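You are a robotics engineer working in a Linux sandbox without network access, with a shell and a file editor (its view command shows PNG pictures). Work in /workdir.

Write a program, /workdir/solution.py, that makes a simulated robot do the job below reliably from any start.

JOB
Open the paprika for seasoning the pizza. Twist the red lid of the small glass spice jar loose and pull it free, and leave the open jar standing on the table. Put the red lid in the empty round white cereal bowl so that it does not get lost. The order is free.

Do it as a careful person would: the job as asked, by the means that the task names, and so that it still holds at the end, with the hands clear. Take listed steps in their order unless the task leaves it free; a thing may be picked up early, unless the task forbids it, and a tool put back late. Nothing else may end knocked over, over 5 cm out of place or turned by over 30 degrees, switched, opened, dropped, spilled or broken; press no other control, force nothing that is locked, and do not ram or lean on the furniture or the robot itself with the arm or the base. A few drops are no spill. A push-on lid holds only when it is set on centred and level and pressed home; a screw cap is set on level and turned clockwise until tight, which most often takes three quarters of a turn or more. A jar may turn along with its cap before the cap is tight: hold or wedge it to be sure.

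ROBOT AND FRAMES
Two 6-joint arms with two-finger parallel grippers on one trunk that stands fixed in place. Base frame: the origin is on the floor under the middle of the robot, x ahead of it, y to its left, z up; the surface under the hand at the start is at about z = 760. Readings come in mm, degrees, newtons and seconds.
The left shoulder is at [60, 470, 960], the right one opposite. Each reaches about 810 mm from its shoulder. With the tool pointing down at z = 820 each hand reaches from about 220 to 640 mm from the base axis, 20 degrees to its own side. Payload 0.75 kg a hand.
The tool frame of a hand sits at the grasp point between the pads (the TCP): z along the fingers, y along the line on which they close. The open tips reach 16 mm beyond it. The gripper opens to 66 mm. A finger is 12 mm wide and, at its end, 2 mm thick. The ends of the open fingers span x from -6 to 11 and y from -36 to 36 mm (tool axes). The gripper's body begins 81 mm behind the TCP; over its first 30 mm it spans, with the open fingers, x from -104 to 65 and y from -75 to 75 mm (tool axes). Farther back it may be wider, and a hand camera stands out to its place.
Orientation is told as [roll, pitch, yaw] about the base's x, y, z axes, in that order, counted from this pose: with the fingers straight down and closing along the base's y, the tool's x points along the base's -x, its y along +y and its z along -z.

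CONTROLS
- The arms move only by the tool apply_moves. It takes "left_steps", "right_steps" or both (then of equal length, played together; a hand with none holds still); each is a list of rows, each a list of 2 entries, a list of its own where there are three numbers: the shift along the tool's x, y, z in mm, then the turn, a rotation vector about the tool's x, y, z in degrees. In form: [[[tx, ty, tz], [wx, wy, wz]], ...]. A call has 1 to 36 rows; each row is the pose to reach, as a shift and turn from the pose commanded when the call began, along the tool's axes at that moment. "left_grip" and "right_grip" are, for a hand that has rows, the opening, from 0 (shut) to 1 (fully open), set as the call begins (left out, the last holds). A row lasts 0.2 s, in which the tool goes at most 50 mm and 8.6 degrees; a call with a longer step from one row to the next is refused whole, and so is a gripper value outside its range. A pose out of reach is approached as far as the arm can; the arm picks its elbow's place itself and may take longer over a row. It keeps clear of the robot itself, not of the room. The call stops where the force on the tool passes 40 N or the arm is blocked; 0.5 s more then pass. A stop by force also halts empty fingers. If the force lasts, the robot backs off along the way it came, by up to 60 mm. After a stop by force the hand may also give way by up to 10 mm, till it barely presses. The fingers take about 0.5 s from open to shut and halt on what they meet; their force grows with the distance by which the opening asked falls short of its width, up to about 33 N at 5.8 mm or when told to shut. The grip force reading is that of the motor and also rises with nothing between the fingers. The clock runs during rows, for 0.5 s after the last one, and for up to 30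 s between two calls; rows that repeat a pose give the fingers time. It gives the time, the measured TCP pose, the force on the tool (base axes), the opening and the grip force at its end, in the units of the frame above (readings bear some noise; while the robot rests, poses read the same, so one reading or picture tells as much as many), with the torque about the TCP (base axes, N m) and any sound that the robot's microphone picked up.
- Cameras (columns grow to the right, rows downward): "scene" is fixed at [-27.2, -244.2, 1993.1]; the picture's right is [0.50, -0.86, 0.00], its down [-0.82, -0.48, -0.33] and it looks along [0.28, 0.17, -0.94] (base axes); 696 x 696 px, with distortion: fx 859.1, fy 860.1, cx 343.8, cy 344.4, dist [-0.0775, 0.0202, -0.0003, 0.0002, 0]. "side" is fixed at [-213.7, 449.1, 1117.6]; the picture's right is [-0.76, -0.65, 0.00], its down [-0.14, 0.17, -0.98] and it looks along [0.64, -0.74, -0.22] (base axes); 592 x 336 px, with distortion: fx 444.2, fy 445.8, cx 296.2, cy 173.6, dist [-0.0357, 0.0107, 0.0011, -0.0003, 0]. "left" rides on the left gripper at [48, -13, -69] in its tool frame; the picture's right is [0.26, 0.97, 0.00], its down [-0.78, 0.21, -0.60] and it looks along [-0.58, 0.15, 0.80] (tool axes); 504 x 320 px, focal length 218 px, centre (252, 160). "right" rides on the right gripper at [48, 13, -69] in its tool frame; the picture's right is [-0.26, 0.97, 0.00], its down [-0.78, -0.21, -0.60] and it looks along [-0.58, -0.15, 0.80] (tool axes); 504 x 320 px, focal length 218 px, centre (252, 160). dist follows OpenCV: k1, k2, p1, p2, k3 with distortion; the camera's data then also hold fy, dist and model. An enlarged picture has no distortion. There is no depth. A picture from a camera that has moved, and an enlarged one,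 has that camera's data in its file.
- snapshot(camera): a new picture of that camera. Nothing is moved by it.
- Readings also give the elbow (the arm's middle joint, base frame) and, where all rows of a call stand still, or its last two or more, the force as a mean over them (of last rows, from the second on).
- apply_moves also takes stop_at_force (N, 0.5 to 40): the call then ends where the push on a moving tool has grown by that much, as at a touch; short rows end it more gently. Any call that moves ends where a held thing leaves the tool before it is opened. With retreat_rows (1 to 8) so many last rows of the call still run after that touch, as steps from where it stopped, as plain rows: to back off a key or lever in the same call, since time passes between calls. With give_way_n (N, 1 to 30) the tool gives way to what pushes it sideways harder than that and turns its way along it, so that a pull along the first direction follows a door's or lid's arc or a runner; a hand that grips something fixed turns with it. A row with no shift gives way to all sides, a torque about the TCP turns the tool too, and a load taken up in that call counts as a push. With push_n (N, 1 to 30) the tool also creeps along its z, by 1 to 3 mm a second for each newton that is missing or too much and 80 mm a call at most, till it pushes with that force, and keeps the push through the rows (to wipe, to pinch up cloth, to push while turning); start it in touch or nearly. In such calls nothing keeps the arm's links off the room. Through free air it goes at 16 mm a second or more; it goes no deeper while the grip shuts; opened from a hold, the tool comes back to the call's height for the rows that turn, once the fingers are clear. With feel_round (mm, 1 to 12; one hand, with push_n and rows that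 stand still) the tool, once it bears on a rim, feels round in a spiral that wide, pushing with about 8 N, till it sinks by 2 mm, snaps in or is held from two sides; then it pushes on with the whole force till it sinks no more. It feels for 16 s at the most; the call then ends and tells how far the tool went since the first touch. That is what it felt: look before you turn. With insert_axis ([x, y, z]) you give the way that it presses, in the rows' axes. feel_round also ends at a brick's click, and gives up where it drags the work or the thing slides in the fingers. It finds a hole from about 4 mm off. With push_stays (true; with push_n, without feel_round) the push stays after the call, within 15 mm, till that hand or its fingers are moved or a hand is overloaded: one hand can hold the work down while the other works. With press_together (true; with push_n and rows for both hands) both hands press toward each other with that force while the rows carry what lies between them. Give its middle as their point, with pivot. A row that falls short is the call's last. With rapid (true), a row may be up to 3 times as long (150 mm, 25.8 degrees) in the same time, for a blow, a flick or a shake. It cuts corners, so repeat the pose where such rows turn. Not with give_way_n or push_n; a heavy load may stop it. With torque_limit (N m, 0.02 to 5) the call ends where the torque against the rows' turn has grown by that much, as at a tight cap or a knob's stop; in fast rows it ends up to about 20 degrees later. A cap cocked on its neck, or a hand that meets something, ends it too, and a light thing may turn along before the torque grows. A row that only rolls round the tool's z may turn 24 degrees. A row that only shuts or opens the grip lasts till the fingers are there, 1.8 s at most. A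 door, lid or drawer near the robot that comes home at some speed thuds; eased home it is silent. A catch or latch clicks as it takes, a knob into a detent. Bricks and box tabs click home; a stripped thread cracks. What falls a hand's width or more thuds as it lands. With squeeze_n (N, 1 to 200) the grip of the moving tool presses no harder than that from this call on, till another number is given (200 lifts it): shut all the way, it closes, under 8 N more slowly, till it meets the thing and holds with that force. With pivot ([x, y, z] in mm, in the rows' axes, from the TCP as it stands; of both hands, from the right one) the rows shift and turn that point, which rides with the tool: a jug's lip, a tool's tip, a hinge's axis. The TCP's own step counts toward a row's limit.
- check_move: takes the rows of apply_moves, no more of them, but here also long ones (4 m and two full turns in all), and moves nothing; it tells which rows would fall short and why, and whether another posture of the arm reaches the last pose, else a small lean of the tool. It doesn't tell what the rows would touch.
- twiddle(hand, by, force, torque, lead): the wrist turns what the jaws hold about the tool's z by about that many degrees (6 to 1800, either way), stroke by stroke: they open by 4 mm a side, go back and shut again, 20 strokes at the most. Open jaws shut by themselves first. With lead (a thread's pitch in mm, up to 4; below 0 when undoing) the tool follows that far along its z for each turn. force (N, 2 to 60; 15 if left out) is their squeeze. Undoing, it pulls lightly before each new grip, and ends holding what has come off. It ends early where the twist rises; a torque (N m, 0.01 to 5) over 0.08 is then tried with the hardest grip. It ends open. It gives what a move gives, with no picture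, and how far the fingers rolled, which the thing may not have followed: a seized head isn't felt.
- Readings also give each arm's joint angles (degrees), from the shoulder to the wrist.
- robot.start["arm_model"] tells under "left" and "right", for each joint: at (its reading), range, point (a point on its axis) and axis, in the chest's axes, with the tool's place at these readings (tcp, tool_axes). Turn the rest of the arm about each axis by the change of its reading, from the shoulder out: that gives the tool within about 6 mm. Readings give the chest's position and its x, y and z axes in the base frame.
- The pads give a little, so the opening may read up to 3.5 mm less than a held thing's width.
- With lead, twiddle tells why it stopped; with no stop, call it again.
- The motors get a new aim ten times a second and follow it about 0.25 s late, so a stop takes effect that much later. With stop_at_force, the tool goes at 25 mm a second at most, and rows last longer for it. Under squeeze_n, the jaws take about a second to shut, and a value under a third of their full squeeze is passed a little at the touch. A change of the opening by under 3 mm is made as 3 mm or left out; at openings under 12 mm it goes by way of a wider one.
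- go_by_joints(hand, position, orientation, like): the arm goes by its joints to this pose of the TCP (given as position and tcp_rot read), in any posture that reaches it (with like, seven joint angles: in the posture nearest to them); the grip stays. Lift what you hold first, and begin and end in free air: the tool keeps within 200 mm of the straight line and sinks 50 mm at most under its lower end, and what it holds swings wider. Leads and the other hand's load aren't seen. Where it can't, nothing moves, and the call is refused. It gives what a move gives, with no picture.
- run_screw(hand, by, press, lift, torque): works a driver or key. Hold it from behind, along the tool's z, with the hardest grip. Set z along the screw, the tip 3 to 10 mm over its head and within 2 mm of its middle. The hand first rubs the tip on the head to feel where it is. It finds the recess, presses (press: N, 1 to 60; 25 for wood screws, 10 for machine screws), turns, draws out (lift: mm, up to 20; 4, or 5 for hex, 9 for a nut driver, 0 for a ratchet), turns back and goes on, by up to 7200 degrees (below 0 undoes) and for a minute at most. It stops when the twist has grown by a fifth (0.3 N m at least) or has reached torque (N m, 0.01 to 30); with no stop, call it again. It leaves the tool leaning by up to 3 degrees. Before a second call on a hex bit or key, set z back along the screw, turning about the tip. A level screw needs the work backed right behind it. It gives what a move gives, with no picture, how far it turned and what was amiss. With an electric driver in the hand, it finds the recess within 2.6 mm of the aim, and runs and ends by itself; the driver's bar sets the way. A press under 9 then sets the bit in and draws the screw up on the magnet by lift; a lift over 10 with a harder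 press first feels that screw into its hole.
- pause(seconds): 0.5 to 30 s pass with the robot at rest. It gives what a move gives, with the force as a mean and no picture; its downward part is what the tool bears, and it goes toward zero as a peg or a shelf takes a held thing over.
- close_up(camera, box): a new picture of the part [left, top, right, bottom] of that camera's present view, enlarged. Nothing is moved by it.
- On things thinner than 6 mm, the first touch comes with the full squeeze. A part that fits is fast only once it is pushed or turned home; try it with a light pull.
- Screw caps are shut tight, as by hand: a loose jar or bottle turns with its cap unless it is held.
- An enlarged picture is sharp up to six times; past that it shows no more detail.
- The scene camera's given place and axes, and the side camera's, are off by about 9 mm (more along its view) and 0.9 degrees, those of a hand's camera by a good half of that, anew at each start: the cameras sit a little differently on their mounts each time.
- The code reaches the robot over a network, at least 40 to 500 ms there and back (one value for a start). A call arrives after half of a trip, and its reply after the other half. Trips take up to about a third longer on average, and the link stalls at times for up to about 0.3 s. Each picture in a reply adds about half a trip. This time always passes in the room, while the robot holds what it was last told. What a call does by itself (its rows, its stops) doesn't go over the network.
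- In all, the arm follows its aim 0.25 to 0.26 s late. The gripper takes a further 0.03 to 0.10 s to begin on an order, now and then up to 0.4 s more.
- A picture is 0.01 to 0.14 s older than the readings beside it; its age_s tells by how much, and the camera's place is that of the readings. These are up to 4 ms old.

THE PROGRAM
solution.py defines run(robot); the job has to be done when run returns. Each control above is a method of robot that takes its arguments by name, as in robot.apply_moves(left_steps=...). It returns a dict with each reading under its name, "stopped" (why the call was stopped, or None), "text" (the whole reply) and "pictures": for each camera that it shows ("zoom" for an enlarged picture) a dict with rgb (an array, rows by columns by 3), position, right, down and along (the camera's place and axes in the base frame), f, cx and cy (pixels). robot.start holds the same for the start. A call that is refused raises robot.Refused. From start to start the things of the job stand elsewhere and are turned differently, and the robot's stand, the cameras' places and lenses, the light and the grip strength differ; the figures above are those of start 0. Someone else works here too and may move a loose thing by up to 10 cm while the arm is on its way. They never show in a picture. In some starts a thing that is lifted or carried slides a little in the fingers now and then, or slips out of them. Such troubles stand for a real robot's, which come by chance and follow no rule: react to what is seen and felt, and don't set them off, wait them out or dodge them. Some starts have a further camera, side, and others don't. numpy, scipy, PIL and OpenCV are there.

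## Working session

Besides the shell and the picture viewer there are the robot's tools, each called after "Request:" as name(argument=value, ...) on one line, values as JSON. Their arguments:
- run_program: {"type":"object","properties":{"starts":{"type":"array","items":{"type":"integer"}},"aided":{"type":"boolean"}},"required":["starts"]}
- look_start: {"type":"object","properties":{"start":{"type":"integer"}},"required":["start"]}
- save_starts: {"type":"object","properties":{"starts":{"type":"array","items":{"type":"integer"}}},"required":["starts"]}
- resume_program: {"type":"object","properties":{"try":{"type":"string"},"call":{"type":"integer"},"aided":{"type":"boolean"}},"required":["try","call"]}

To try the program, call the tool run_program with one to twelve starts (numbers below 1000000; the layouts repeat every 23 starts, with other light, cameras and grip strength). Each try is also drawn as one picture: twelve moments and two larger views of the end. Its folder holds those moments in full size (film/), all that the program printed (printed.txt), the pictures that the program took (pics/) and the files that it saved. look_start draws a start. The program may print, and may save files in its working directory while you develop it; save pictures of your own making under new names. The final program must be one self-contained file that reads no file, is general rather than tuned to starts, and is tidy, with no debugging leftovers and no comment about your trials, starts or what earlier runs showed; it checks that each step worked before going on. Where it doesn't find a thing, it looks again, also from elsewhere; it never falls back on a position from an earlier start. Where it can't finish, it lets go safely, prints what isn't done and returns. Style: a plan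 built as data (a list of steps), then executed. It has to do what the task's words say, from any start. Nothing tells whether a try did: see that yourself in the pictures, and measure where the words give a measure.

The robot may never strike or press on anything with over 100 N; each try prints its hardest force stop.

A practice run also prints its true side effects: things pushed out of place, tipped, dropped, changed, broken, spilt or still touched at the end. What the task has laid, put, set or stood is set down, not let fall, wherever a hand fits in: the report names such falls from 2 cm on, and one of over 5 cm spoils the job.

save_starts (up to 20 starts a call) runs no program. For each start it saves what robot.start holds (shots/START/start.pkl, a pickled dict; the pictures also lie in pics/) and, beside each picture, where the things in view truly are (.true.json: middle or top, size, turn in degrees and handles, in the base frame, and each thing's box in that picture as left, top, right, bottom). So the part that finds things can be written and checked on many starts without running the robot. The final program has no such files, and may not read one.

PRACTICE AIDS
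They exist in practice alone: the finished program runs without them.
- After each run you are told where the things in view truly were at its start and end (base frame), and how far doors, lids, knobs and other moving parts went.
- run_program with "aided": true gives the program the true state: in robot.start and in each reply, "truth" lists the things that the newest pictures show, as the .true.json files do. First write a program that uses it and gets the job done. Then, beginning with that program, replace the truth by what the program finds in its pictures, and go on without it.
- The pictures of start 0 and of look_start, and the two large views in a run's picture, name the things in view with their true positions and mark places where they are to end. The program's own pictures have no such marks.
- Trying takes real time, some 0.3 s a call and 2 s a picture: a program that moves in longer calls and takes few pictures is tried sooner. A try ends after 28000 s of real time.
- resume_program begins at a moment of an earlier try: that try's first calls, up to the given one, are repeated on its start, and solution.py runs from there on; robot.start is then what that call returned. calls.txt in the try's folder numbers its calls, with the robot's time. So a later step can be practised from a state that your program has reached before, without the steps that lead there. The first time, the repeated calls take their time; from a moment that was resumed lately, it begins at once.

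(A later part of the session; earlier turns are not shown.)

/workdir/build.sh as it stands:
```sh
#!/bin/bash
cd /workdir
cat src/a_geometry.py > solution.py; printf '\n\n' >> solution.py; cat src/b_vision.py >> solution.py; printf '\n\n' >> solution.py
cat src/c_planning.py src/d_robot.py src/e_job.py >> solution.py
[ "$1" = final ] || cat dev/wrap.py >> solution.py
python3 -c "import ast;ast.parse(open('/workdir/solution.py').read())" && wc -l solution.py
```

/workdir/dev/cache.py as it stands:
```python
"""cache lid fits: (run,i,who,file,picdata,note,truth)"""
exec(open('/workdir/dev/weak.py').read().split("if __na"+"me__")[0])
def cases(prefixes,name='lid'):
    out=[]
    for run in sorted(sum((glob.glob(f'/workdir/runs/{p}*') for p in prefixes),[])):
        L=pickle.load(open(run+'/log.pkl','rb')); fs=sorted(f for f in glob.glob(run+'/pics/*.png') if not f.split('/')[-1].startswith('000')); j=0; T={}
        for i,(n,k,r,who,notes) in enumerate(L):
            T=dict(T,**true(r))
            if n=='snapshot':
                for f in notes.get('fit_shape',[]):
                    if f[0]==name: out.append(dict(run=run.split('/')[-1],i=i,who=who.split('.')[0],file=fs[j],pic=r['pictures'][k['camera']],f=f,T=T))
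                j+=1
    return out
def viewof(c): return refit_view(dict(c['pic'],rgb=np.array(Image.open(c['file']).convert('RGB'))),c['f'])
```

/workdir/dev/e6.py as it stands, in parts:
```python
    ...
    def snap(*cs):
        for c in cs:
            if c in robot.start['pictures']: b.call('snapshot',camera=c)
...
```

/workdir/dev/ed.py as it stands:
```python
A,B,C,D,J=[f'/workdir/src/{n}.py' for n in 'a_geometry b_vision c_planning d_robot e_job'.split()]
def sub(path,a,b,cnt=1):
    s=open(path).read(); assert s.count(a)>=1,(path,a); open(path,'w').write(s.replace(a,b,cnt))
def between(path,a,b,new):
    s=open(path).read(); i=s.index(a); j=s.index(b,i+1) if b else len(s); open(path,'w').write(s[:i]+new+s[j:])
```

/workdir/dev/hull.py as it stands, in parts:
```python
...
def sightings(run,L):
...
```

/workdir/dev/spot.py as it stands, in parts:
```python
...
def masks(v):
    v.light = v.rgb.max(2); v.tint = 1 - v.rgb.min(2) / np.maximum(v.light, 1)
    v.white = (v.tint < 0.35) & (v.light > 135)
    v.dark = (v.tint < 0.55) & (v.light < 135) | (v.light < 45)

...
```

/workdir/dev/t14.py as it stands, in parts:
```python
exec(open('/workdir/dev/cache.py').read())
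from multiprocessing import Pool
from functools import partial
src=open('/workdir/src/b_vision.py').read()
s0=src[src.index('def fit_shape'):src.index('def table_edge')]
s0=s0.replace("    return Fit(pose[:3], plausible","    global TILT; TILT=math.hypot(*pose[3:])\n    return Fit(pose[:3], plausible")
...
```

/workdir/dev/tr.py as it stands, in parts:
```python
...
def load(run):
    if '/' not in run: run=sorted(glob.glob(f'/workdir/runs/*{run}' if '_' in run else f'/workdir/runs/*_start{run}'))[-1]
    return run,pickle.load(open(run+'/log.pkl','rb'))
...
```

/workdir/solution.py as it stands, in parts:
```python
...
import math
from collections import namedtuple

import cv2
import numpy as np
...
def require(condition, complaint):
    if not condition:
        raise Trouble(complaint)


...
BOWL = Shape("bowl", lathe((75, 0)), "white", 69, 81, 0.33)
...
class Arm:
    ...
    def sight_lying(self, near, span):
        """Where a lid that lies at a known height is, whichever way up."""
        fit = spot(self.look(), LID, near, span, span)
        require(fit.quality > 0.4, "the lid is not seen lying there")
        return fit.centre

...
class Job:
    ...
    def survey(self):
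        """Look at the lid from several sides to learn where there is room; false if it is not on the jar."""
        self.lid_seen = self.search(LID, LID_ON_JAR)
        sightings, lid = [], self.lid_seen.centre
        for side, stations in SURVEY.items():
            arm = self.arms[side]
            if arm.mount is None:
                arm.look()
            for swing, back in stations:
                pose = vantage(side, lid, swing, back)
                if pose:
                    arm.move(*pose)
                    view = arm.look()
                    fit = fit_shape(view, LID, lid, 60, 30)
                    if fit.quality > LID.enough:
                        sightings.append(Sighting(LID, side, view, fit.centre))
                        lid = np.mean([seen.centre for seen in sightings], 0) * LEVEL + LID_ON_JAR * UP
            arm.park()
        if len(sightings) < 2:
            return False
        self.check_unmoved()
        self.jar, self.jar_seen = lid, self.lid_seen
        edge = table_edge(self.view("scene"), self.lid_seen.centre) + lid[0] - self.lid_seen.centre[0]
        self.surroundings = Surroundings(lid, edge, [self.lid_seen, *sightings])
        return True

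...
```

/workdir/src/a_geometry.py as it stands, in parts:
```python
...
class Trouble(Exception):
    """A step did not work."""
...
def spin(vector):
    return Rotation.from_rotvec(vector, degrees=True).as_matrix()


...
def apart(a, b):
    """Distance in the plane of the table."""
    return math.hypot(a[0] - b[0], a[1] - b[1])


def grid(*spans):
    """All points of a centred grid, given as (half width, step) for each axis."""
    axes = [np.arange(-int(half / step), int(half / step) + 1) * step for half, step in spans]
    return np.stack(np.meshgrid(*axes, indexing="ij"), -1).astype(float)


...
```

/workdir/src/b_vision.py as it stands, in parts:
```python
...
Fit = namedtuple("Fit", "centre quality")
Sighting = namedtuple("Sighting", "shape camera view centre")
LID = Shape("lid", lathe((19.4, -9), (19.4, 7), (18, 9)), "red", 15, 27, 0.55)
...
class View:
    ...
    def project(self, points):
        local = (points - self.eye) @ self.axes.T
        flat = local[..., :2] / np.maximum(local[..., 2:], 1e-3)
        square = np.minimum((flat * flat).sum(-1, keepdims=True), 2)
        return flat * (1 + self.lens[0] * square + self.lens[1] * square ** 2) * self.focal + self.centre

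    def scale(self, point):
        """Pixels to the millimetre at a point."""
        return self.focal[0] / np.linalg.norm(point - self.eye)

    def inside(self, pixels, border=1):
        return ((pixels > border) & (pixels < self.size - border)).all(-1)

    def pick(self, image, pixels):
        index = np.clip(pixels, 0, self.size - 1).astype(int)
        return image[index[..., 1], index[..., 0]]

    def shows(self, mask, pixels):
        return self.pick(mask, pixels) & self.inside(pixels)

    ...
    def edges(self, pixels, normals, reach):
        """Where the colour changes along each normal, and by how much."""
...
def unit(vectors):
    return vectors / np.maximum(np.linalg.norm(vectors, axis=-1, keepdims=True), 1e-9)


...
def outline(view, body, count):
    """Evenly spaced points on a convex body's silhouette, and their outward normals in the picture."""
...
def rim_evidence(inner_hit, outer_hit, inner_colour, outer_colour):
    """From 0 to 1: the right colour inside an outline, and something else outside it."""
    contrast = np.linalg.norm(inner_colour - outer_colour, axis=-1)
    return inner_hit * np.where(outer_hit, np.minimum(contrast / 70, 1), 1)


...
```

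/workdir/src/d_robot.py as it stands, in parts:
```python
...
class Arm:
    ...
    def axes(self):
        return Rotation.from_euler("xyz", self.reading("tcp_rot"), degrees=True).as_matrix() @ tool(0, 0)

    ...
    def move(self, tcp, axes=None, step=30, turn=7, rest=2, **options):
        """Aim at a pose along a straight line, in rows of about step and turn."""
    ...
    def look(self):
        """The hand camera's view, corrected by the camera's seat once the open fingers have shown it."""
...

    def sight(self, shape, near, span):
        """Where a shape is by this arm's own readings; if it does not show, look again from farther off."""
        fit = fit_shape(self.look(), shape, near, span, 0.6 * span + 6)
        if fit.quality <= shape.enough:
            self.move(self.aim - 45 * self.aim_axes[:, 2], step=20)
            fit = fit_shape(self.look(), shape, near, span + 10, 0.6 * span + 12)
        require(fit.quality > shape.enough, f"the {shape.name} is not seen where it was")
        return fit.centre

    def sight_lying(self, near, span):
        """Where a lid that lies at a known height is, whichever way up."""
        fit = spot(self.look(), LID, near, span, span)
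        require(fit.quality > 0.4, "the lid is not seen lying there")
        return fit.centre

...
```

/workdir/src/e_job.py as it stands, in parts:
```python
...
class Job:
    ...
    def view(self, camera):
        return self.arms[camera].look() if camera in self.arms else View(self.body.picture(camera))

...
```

```bash
cd /workdir && OMP_NUM_THREADS=1 timeout 578 python3 dev/t14.py bowl "dict(old=fit_shape,m3=partial(fit_new,layers=3,pen=0,pale=0,nt=25),m4=partial(fit_new,layers=4,pen=0,pale=0,nt=25),m4p=partial(fit_new,layers=4,pale=0,nt=25),m4n=partial(fit_new,layers=4,pen=0,pale=0,nt=1))"
```

```text
old fail 6 q<+.2 21 meanq 0.7255 tilt [ 2.  4.  5. 11.] d [0. 0. 0. 0.]
   {'lay_lid': [1.7, 4.2, 12.9]}
   survey z [-23. -23. -23. -22. -22. -22. -22.]
m3 fail 6 q<+.2 21 meanq 0.7269 tilt [2. 4. 5. 7.] d [ 0.1  0.4 16.  40.6]
   {'lay_lid': [1.7, 4.2, 14.2]}
   survey z [-23. -23. -23. -22. -22. -22. -22.]
m4 fail 6 q<+.2 21 meanq 0.7273 tilt [2. 4. 5. 8.] d [ 0.1  0.3 16.1 40.6]
   {'lay_lid': [1.7, 3.8, 15.7]}
   survey z [-23. -23. -23. -22. -22. -22. -22.]
m4p fail 6 q<+.2 21 meanq 0.7273 tilt [2. 4. 5. 9.] d [ 0.1  0.3 16.1 40.6]
   {'lay_lid': [1.8, 3.8, 15.7]}
   survey z [-23. -23. -23. -22. -22. -22. -22.]
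m4n fail 6 q<+.2 21 meanq 0.727 tilt [2. 4. 5. 9.] d [ 0.1  0.2 16.  40.6]
   {'lay_lid': [1.6, 3.9, 14.5]}
   survey z [-23. -23. -23. -22. -22. -22. -22.]
```

```bash
cd /workdir && cp src/b_vision.py dev/b_vision_old.py && python3 - <<'E'
exec(open('/workdir/dev/ed.py').read())
s=open(B).read()
a=s.index('def fit_shape'); b=s.index('def table_edge')
s=s[:a]+'''def snap(view, shape, start, span, probe):
    """Slide and tilt a silhouette onto the picture's edges: the fit, and the share of it that bounds the colour."""
    mask, pose = view.masks[shape.colour], np.append(start, [0, 0])
    own_or_glare = mask | view.masks["pale"]
    for reach in (2.4 * probe, 1.6 * probe, 3.5):
        tilt = spin([*pose[3:], 0])
        points, normals = outline(view, shape.body @ tilt.T + pose[:3], 48)
        local = (points - pose[:3]) @ tilt
        found, contrast = view.edges(view.project(points), normals, reach)
        goes_on = view.pick(mask, found + 3 * normals)
        use = contrast > np.where(goes_on, 35, 15)
        use &= view.inside(found, 3) & view.pick(own_or_glare, found - 3 * normals)

        def error(x):
            return ((found - view.project(local @ spin([*x[3:], 0]).T + x[:3])) * normals).sum(1) * use

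        def misfit(x):
            return np.concatenate([np.arcsinh(2 * error(x)) / 2, (x[:3] - start) / (2 * span), x[3:] / 6])

        pose = least_squares(misfit, pose).x
    on_edge = use & (abs(error(pose)) < 1.2)
    return Fit(pose[:3], on_edge.mean()), np.mean(on_edge & ~goes_on)


def fit_shape(view, shape, near, span, rise):
    """Fit a silhouette within span beside a place and rise above or below it; the quality is the share seen.

    One face of a thing can pass for the whole thing farther off, so the best guess at each depth is tried.
    """
    mask, fits = view.masks[shape.colour], [(0.0, Fit(near, 0.0))]
    ahead = unit(near - view.eye)
    if not view.inside(view.project(near), -view.size[1] / 4):
        return Fit(near, 0.0)
    across = unit(np.cross(view.axes[1], ahead))
    probe = max(2.5, 0.05 * shape.outer * view.scale(near))
    step = max(0.7 * probe / view.scale(near), span / 28)
    depth_step = min(step * np.linalg.norm(near - view.eye) / shape.outer, span / 3)
    shifts = grid((1.4 * span, depth_step), (span, step), (span, step)).reshape(-1, 3)
    shifts = shifts @ [ahead, across, np.cross(ahead, across)]
    shifts = shifts[abs(shifts[:, 2]) < rise]
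    points, normals = outline(view, shape.body + near, 32)
    pixels = view.project(points + shifts[:, None])
    inner, outer = pixels - probe * normals, pixels + probe * normals
    score = rim_evidence(view.shows(mask, inner), view.pick(mask, outer),
                         view.pick(view.rgb, inner), view.pick(view.rgb, outer)).mean(1)
    for guesses, scores in zip(np.array_split(near + shifts, 4), np.array_split(score, 4)):
        if scores.max() > max(0.3, 0.6 * score.max()):
            fit, bounding = snap(view, shape, guesses[scores.argmax()], span, probe)
            if apart(fit.centre, near) < 1.5 * span and abs(fit.centre[2] - near[2]) < rise:
                fits.append((fit.quality + bounding, fit))
    return max(fits, key=lambda ranked: ranked[0])[1]


'''+s[b:]
open(B,'w').write(s)
s=open('dev/t14.py').read()
s=s.replace("src=open('/workdir/src/b_vision.py').read()","new=open('/workdir/src/b_vision.py').read(); exec(new[new.index('def snap'):new.index('def table_edge')]); final=fit_shape; TILT=0\nsrc=open('/workdir/dev/b_vision_old.py').read()")
open('dev/t14.py','w').write(s)
E
OMP_NUM_THREADS=1 timeout 400 python3 dev/t14.py lid "dict(old=fit_shape,new=final)";  OMP_NUM_THREADS=1 timeout 170 python3 dev/t14.py bowl "dict(old=fit_shape,new=final)"; python3 - <<'E'
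import pickle,numpy as np
np.set_printoptions(precision=2,suppress=True,linewidth=200)
for nm,E in (('lid',.72),('bowl',.45)):
  R,M=pickle.load(open(f'/tmp/t14{nm}.pkl','rb'))
  for r,m in zip(R,M):
    d=max(np.linalg.norm((r['old']-r[k])[:3]) for k in r)
    if d>3.5 or min(r[k][3] for k in r)<E: print(m[0],m[1],m[2][:6],m[3][0],*(f"{k} {r[k][:3].round()} q{r[k][3]:.2f}" for k in r))
E
```

```text
old fail 4 q<+.2 11 meanq 0.9103 tilt [ 3.  6. 15. 28.] d [0. 0. 0. 0.]
   {'hold_jar': [4.5, 10.9, 28.6], 'unscrew': [1.8, 3.6, 4.2], 'fetch_jar': [4.0, 6.1, 9.7]}
   survey z [-32. -22. -16.  -7.   3.  15.  17.]
new fail 2 q<+.2 5 meanq 0.9211 tilt [ 3.  6. 15. 28.] d [ 0.1  0.9 13.4 35.4]
   {'hold_jar': [4.8, 10.1, 14.7], 'unscrew': [1.7, 3.5, 4.0], 'fetch_jar': [4.1, 6.1, 9.2]}
   survey z [-32. -20. -16.  -7.   3.  14.  15.]
old fail 6 q<+.2 21 meanq 0.7255 tilt [ 2.  4.  5. 11.] d [0. 0. 0. 0.]
   {'lay_lid': [1.7, 4.2, 12.9]}
   survey z [-23. -23. -23. -22. -22. -22. -22.]
new fail 6 q<+.2 21 meanq 0.7269 tilt [ 2.  4.  5. 11.] d [ 0.1  0.3 45.7 96. ]
   {'lay_lid': [1.7, 4.3, 14.5]}
   survey z [-23. -23. -23. -22. -22. -22. -22.]
017_start103 21 look_a 60 old [447.  38. 847.] q0.00 new [454.  28. 831.] q0.81
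017_start103 54 hold_j 75 old [502.   4. 853.] q0.83 new [493.  14. 855.] q0.92
017_start103 57 hold_j 20 old [488.   5. 861.] q0.85 new [489.   2. 862.] q0.88
017_start109 59 hold_j 20 old [462.  14. 848.] q0.67 new [463.  10. 848.] q0.79
017_start112 18 look_a 60 old [362.  98. 839.] q0.77 new [371. 107. 854.] q0.00
017_start113 18 look_a 60 old [400.  86. 822.] q0.94 new [381.  83. 849.] q0.88
017_start114 9 look_a 60 old [502. 187. 863.] q0.90 new [497. 179. 867.] q0.85
017_start114 12 look_a 60 old [486. 174. 871.] q0.83 new [489. 179. 867.] q0.83
017_start114 18 look_a 60 old [490. 180. 859.] q0.69 new [499. 183. 845.] q0.90
017_start98 18 look_a 60 old [485. 130. 851.] q0.90 new [487. 130. 848.] q0.92
017_start99 21 look_a 60 old [455. 114. 841.] q0.71 new [455. 114. 841.] q0.69
019_start115 18 look_a 60 old [364.  34. 847.] q0.83 new [366.  34. 843.] q0.88
019_start120 21 look_a 60 old [342.   4. 829.] q0.88 new [327.  26. 852.] q0.94
019_start120 31 hold_j 75 old [330.  -2. 843.] q0.77 new [327.  18. 852.] q0.96
020_start128 34 fetch_ 15 old [418.  90. 852.] q0.77 new [418.  90. 852.] q0.71
020_start128 53 hold_j 75 old [399.  61. 850.] q0.77 new [400.  55. 846.] q0.98
020_start133 18 look_a 60 old [427.  68. 852.] q0.92 new [433.  66. 841.] q0.90
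020_start134 21 look_a 60 old [394. 112. 845.] q0.96 new [392. 114. 848.] q0.88
020_start136 18 look_a 60 old [397.  85. 827.] q1.00 new [400.  86. 822.] q1.00
020_start136 24 look_a 60 old [371.  73. 823.] q0.00 new [375.  88. 842.] q0.90
020_start137 9 look_a 60 old [496. 184. 864.] q0.88 new [494. 181. 866.] q0.85
021_start141 21 look_a 60 old [504. 108. 840.] q0.88 new [506. 106. 837.] q0.85
021_start151 18 look_a 60 old [428.  92. 852.] q0.83 new [431.  92. 846.] q0.79
021_start160 12 look_a 60 old [486. 172. 871.] q0.85 new [488. 176. 868.] q0.85
021_start160 63 hold_j 20 old [464.  19. 845.] q0.52 new [466.   7. 847.] q0.50
021_start160 66 hold_j 30 old [462.  19. 843.] q0.75 new [463.  15. 843.] q0.88
021_start164 21 look_a 60 old [504. 107. 840.] q0.85 new [507. 104. 835.] q0.81
021_start190 18 look_a 60 old [501. 125. 827.] q0.00 new [487. 128. 845.] q0.92
022_start164 21 look_a 60 old [506. 106. 838.] q0.85 new [508. 104. 835.] q0.83
022_start164 99 hold_j 20 old [317.  43. 850.] q0.71 new [317.  43. 851.] q0.92
017_start109 147 lay_li 55 old [354. -45. 827.] q0.38 new [355. -44. 826.] q0.38
017_start109 158 lay_li 55 old [355. -47. 827.] q0.44 new [355. -47. 827.] q0.44
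017_start98 149 lay_li 55 old [354. -28. 830.] q0.31 new [354. -28. 830.] q0.31
017_start98 160 lay_li 55 old [355. -29. 829.] q0.38 new [355. -29. 829.] q0.38
017_start98 168 lay_li 55 old [355. -29. 828.] q0.35 new [355. -29. 828.] q0.35
017_start98 176 lay_li 55 old [355. -29. 828.] q0.35 new [355. -29. 828.] q0.35
017_start98 184 lay_li 55 old [355. -29. 828.] q0.38 new [355. -29. 828.] q0.38
017_start98 192 lay_li 55 old [355. -29. 828.] q0.38 new [355. -29. 828.] q0.38
017_start99 127 lay_li 55 old [384. -50. 829.] q0.44 new [384. -50. 828.] q0.44
019_start119 133 lay_li 55 old [ 493. -170.  842.] q0.56 new [ 498. -165.  829.] q0.56
019_start124 105 lay_li 55 old [323. -78. 824.] q0.44 new [323. -79. 826.] q0.46
019_start125 131 lay_li 55 old [ 341. -133.  840.] q0.44 new [ 341. -132.  839.] q0.48
021_start160 158 lay_li 55 old [ 322. -100.  829.] q0.00 new [366. -15. 828.] q0.00
021_start160 181 check_ 55 old [386. -36. 830.] q0.00 new [366. -15. 828.] q0.00
021_start160 184 check_ 65 old [358.  -8. 789.] q0.00 new [366. -15. 828.] q0.00
021_start167 137 lay_li 55 old [439. -20. 841.] q0.29 new [442. -15. 839.] q0.27
021_start167 140 lay_li 65 old [441. -15. 837.] q0.35 new [438. -20. 841.] q0.35
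021_start167 160 check_ 55 old [448. -14. 832.] q0.00 new [366. -39. 828.] q0.00
022_start131 159 lay_li 55 old [ 343. -176.  827.] q0.38 new [ 343. -176.  827.] q0.38
```

```bash
cd /workdir && ./build.sh && cat > dev/t9.py <<'E'
exec(open('/workdir/dev/cache.py').read())
src=open('/workdir/src/b_vision.py').read()
s=src[src.index('def snap'):src.index('def table_edge')].replace("            if apart(fit.centre","            print('   ',scores.max().round(2),(scores==scores.max()).sum(),guesses[scores.argmax()].round(),fit.centre.round(),round(fit.quality,2),round(bounding,2))\n            if apart(fit.centre")
exec(s)
for pre,idx in (('017_start112',18),('020_start136',18),('021_start160',63)):
    for c in cases([pre]):
        if c['i']==idx:
            vw=viewof(c); near=c['f'][1]; span=c['f'][2][0]
            f=fit_shape(vw,LID,near,span,.6*span+6); print(pre,near.round(),span,f.centre.round(),round(f.quality,2))
E
python3 dev/t9.py
```

```text
982 solution.py
    1.0 2 [358.  98. 846.] [383. 103. 804.] 0.85 0.5
    0.97 1 [368. 100. 829.] [383. 103. 805.] 0.88 0.54
    0.97 1 [379. 102. 812.] [383. 103. 804.] 0.81 0.48
017_start112 [371. 107. 854.] 60 [371. 107. 854.] 0.0
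    1.0 4 [378.  81. 854.] [401.  86. 821.] 0.98 0.69
    1.0 1 [388.  83. 836.] [400.  86. 822.] 1.0 0.71
    0.96 1 [401.  84. 821.] [401.  86. 821.] 0.98 0.69
020_start136 [376.  94. 854.] 60 [400.  86. 822.] 1.0
    0.73 1 [465.  30. 844.] [461.  37. 843.] 0.44 0.38
    0.88 1 [466.  12. 846.] [464.  19. 845.] 0.48 0.4
    0.81 1 [469.   1. 848.] [464.  20. 845.] 0.5 0.42
    0.75 1 [469.  -5. 848.] [466.   7. 847.] 0.5 0.44
021_start160 [466.  12. 835.] 20 [466.   7. 847.] 0.5
```

```bash
cd /workdir && python3 - <<'E'
s=open('dev/t14.py').read()
s=s.replace("F=eval(","""def variant(*pairs):
    t=new[new.index('def snap'):new.index('def table_edge')]
    for a,b in pairs: assert a in t,a; t=t.replace(a,b)
    g=dict(globals()); exec(t,g); return g['fit_shape']
RE='(2.4 * probe, 1.6 * probe, 3.5)'
F=eval(""")
open('dev/t14.py','w').write(s)
E
OMP_NUM_THREADS=1 timeout 578 python3 dev/t14.py lid "dict(old=final,a=variant((RE,'(1.6*probe,1.4*probe,3.5)')),b=variant((RE,'(1.6*probe,3.5)')))" | sed 's/tilt.*] d/d/'
```

```text
old fail 2 q<+.2 5 meanq 0.9211 d [0. 0. 0. 0.]
   {'hold_jar': [4.8, 10.1, 14.7], 'unscrew': [1.7, 3.5, 4.0], 'fetch_jar': [4.1, 6.1, 9.2]}
   survey z [-32. -20. -16.  -7.   3.  14.  15.]
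a fail 0 q<+.2 5 meanq 0.9244 d [ 0.2  0.9  4.6 18. ]
   {'hold_jar': [5.4, 9.9, 18.0], 'unscrew': [1.9, 3.6, 4.6], 'fetch_jar': [4.1, 5.9, 9.5]}
   survey z [-29. -19. -15.  -7.   3.  14.  15.]
b fail 0 q<+.2 1 meanq 0.9281 d [ 0.2  1.4  6.9 38.3]
   {'hold_jar': [5.4, 10.9, 18.4], 'unscrew': [1.7, 3.6, 4.0], 'fetch_jar': [4.0, 5.7, 9.5]}
   survey z [-20. -18. -15.  -6.   4.  14.  17.]
```

```bash
cd /workdir && OMP_NUM_THREADS=1 timeout 300 python3 dev/t14.py bowl "dict(old=final,b=variant((RE,'(1.6*probe,3.5)')))" | sed 's/tilt.*] d/d/'; python3 - <<'E'
import pickle,numpy as np
np.set_printoptions(precision=2,suppress=True,linewidth=200)
for nm,E in (('lid',.76),('bowl',.0)):
  R,M=pickle.load(open(f'/tmp/t14{nm}.pkl','rb'))
  for r,m in zip(R,M):
    d=np.linalg.norm((r['old']-r['b'])[:3])
    if d>(3 if m[3][0]<30 else 7) or r['b'][3]<E: print(m[0],m[1],m[2][:6],m[3][0],*(f"{k} {r[k][:3].round()} q{r[k][3]:.2f}" for k in ('old','b')))
E
```

```text
old fail 6 q<+.2 21 meanq 0.7269 d [0. 0. 0. 0.]
   {'lay_lid': [1.7, 4.3, 14.5]}
   survey z [-23. -23. -23. -22. -22. -22. -22.]
b fail 6 q<+.2 21 meanq 0.7285 d [ 0.1  0.6  3.  15.8]
   {'lay_lid': [1.6, 4.2, 17.9]}
   survey z [-23. -23. -23. -22. -22. -22. -22.]
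017_start103 21 look_a 60 old [454.  28. 831.] q0.81 b [449.  34. 843.] q0.83
017_start111 68 unscre 55 old [371.  23. 846.] q0.73 b [370.  23. 847.] q0.73
017_start112 18 look_a 60 old [371. 107. 854.] q0.00 b [359.  98. 844.] q0.81
017_start98 61 hold_j 20 old [486.  16. 861.] q0.88 b [486.  19. 862.] q0.88
017_start99 21 look_a 60 old [455. 114. 841.] q0.69 b [454. 116. 844.] q0.75
019_start116 35 hold_j 20 old [352.  54. 859.] q0.75 b [355.  49. 858.] q0.92
019_start117 59 hold_j 20 old [401.  24. 863.] q0.92 b [401.  21. 862.] q1.00
019_start122 21 look_a 60 old [459. 112. 836.] q0.77 b [449. 120. 852.] q0.75
019_start126 54 hold_j 75 old [477.  10. 867.] q0.85 b [474.  23. 868.] q0.92
019_start126 57 hold_j 20 old [465.  11. 870.] q0.90 b [464.   8. 870.] q0.94
020_start127 60 hold_j 20 old [466.   5. 851.] q0.94 b [466.   0. 851.] q1.00
020_start128 53 hold_j 75 old [400.  55. 846.] q0.98 b [399.  61. 851.] q0.79
020_start135 34 hold_j 20 old [365. 100. 861.] q0.92 b [365.  93. 860.] q0.98
020_start136 18 look_a 60 old [400.  86. 822.] q1.00 b [379.  82. 853.] q0.88
021_start141 65 hold_j 20 old [357.  28. 850.] q0.88 b [357.  23. 850.] q0.94
021_start151 72 unscre 15 old [402.  79. 857.] q0.77 b [404.  81. 855.] q0.75
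021_start155 58 hold_j 20 old [484. -25. 846.] q0.92 b [484. -29. 846.] q1.00
021_start160 63 hold_j 20 old [466.   7. 847.] q0.50 b [467.   1. 849.] q0.77
021_start160 66 hold_j 30 old [463.  15. 843.] q0.88 b [461.  24. 843.] q0.90
021_start183 12 look_a 60 old [489. 178. 867.] q0.85 b [486. 172. 871.] q0.83
021_start190 66 hold_j 20 old [328.  86. 861.] q0.83 b [326.  82. 861.] q0.88
020_start132 105 lay_li 55 old [352. -47. 829.] q0.62 b [349. -57. 841.] q0.56
```

```bash
cd /workdir && python3 - <<'E'
exec(open('/workdir/dev/ed.py').read())
sub(B,"for reach in (2.4 * probe, 1.6 * probe, 3.5):","for reach in (1.6 * probe, 3.5):")
between(D,"    def sight(self, shape","    def sight_lying",'''    def sight(self, shape, near, span):
        """Sight a shape by this arm's own readings; if it does not show, look again from farther off."""
        for retreat in (0, 45):
            if retreat:
                self.move(self.aim - retreat * self.aim_axes[:, 2], step=20)
            view = self.look()
            fit = fit_shape(view, shape, near, span + retreat / 4.5)
            if fit.quality > shape.enough:
                return Sighting(shape, self.side, view, fit.centre)
        raise Trouble(f"the {shape.name} is not seen where it was")

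''')
E
cat dev/ed.py; grep -n "sight(\|fit_shape(" src/*; sed -n '/def sight(self/,/def close_in/p' src/d_robot.py
```

```text
A,B,C,D,J=[f'/workdir/src/{n}.py' for n in 'a_geometry b_vision c_planning d_robot e_job'.split()]
def sub(path,a,b,cnt=1):
    s=open(path).read(); assert s.count(a)>=1,(path,a); open(path,'w').write(s.replace(a,b,cnt))
def between(path,a,b,new):
    s=open(path).read(); i=s.index(a); j=s.index(b,i+1) if b else len(s); open(path,'w').write(s[:i]+new+s[j:])
src/b_vision.py:179:def fit_shape(view, shape, near, span, rise):
src/d_robot.py:118:    def sight(self, shape, near, span):
src/d_robot.py:124:            fit = fit_shape(view, shape, near, span + retreat / 4.5)
src/d_robot.py:139:            lid = self.sight(LID, lid, span)
src/e_job.py:65:                    fit = fit_shape(view, LID, lid, 60, 30)
src/e_job.py:107:        arm.sight_lying(arm.sight(BOWL, self.bowl, 55) + (9 - BOWL_DEPTH) * UP, 36)
src/e_job.py:227:            self.bowl = arm.sight(BOWL, self.bowl, span)
    def sight(self, shape, near, span):
        """Sight a shape by this arm's own readings; if it does not show, look again from farther off."""
        for retreat in (0, 45):
            if retreat:
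                self.move(self.aim - retreat * self.aim_axes[:, 2], step=20)
            view = self.look()
            fit = fit_shape(view, shape, near, span + retreat / 4.5)
            if fit.quality > shape.enough:
                return Sighting(shape, self.side, view, fit.centre)
        raise Trouble(f"the {shape.name} is not seen where it was")

    def sight_lying(self, near, span):
        """Where a lid that lies at a known height is, whichever way up."""
        fit = spot(self.look(), LID, near, span, span)
        require(fit.quality > 0.4, "the lid is not seen lying there")
        return fit.centre

    def close_in(self, lid, axes, *stations):
```

```bash
cd /workdir && python3 - <<'E'
exec(open('/workdir/dev/ed.py').read())
between(D,"    def sight(self, shape","    def sight_lying",'''    def sight(self, shape, near, span):
        """Sight a shape by this arm's own readings; if it does not show, look again from farther off."""
        view = self.look()
        fit = fit_shape(view, shape, near, span)
        if fit.quality <= shape.enough:
            self.move(self.aim - 45 * self.aim_axes[:, 2], step=20)
            view = self.look()
            fit = fit_shape(view, shape, near, span + 10)
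        require(fit.quality > shape.enough, f"the {shape.name} is not seen where it was")
        return Sighting(shape, self.side, view, fit.centre)

''')
sub(D,"lid = self.sight(LID, lid, span)","lid = self.sight(LID, lid, span).centre")
sub(J,"arm.sight_lying(arm.sight(BOWL, self.bowl, 55) + (9","arm.sight_lying(arm.sight(BOWL, self.bowl, 55).centre + (9")
sub(J,"self.bowl = arm.sight(BOWL, self.bowl, span)","self.bowl = arm.sight(BOWL, self.bowl, span).centre")
sub(J,'''                    view = arm.look()
                    fit = fit_shape(view, LID, lid, 60, 30)
                    if fit.quality > LID.enough:
                        sightings.append(Sighting(LID, side, view, fit.centre))
''','''                    with suppress(Trouble):
                        sightings.append(arm.sight(LID, lid, 60))
''')
sub(A,"from collections import namedtuple\n","from collections import namedtuple\nfrom contextlib import suppress\n")
sub(B,"def fit_shape(view, shape, near, span, rise):\n    \"\"\"Fit a silhouette within span beside a place and rise above or below it; the quality is the share seen.","def fit_shape(view, shape, near, span):\n    \"\"\"Fit a silhouette within about span of a place; the quality is the share of it that is seen.")
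sub(B,"    mask, fits = view.masks[shape.colour], [(0.0, Fit(near, 0.0))]\n    ahead = unit(near - view.eye)\n    if not view.inside(view.project(near), -view.size[1] / 4):\n        return Fit(near, 0.0)\n",
"    if not view.inside(view.project(near), -view.size[1] / 4):\n        return Fit(near, 0.0)\n    mask, rise = view.masks[shape.colour], 0.6 * span + 6\n    ahead = unit(near - view.eye)\n")
sub(B,"    for guesses, scores in zip(","    fits = [(0.0, Fit(near, 0.0))]\n    for guesses, scores in zip(")
sub('/workdir/dev/wrap.py',"a[3:5]","(a[3], .6*a[3]+6)")
E
./build.sh; sed -n '/^def fit_shape/,/^def table_edge/p' solution.py
```

```text
984 solution.py
def fit_shape(view, shape, near, span):
    """Fit a silhouette within about span of a place; the quality is the share of it that is seen.

    One face of a thing can pass for the whole thing farther off, so the best guess at each depth is tried.
    """
    if not view.inside(view.project(near), -view.size[1] / 4):
        return Fit(near, 0.0)
    mask, rise = view.masks[shape.colour], 0.6 * span + 6
    ahead = unit(near - view.eye)
    across = unit(np.cross(view.axes[1], ahead))
    probe = max(2.5, 0.05 * shape.outer * view.scale(near))
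    step = max(0.7 * probe / view.scale(near), span / 28)
    depth_step = min(step * np.linalg.norm(near - view.eye) / shape.outer, span / 3)
    shifts = grid((1.4 * span, depth_step), (span, step), (span, step)).reshape(-1, 3)
    shifts = shifts @ [ahead, across, np.cross(ahead, across)]
    shifts = shifts[abs(shifts[:, 2]) < rise]
    points, normals = outline(view, shape.body + near, 32)
    pixels = view.project(points + shifts[:, None])
    inner, outer = pixels - probe * normals, pixels + probe * normals
    score = rim_evidence(view.shows(mask, inner), view.pick(mask, outer),
                         view.pick(view.rgb, inner), view.pick(view.rgb, outer)).mean(1)
    fits = [(0.0, Fit(near, 0.0))]
    for guesses, scores in zip(np.array_split(near + shifts, 4), np.array_split(score, 4)):
        if scores.max() > max(0.3, 0.6 * score.max()):
            fit, bounding = snap(view, shape, guesses[scores.argmax()], span, probe)
            if apart(fit.centre, near) < 1.5 * span and abs(fit.centre[2] - near[2]) < rise:
                fits.append((fit.quality + bounding, fit))
    return max(fits, key=lambda ranked: ranked[0])[1]


def table_edge(view, lid):
```

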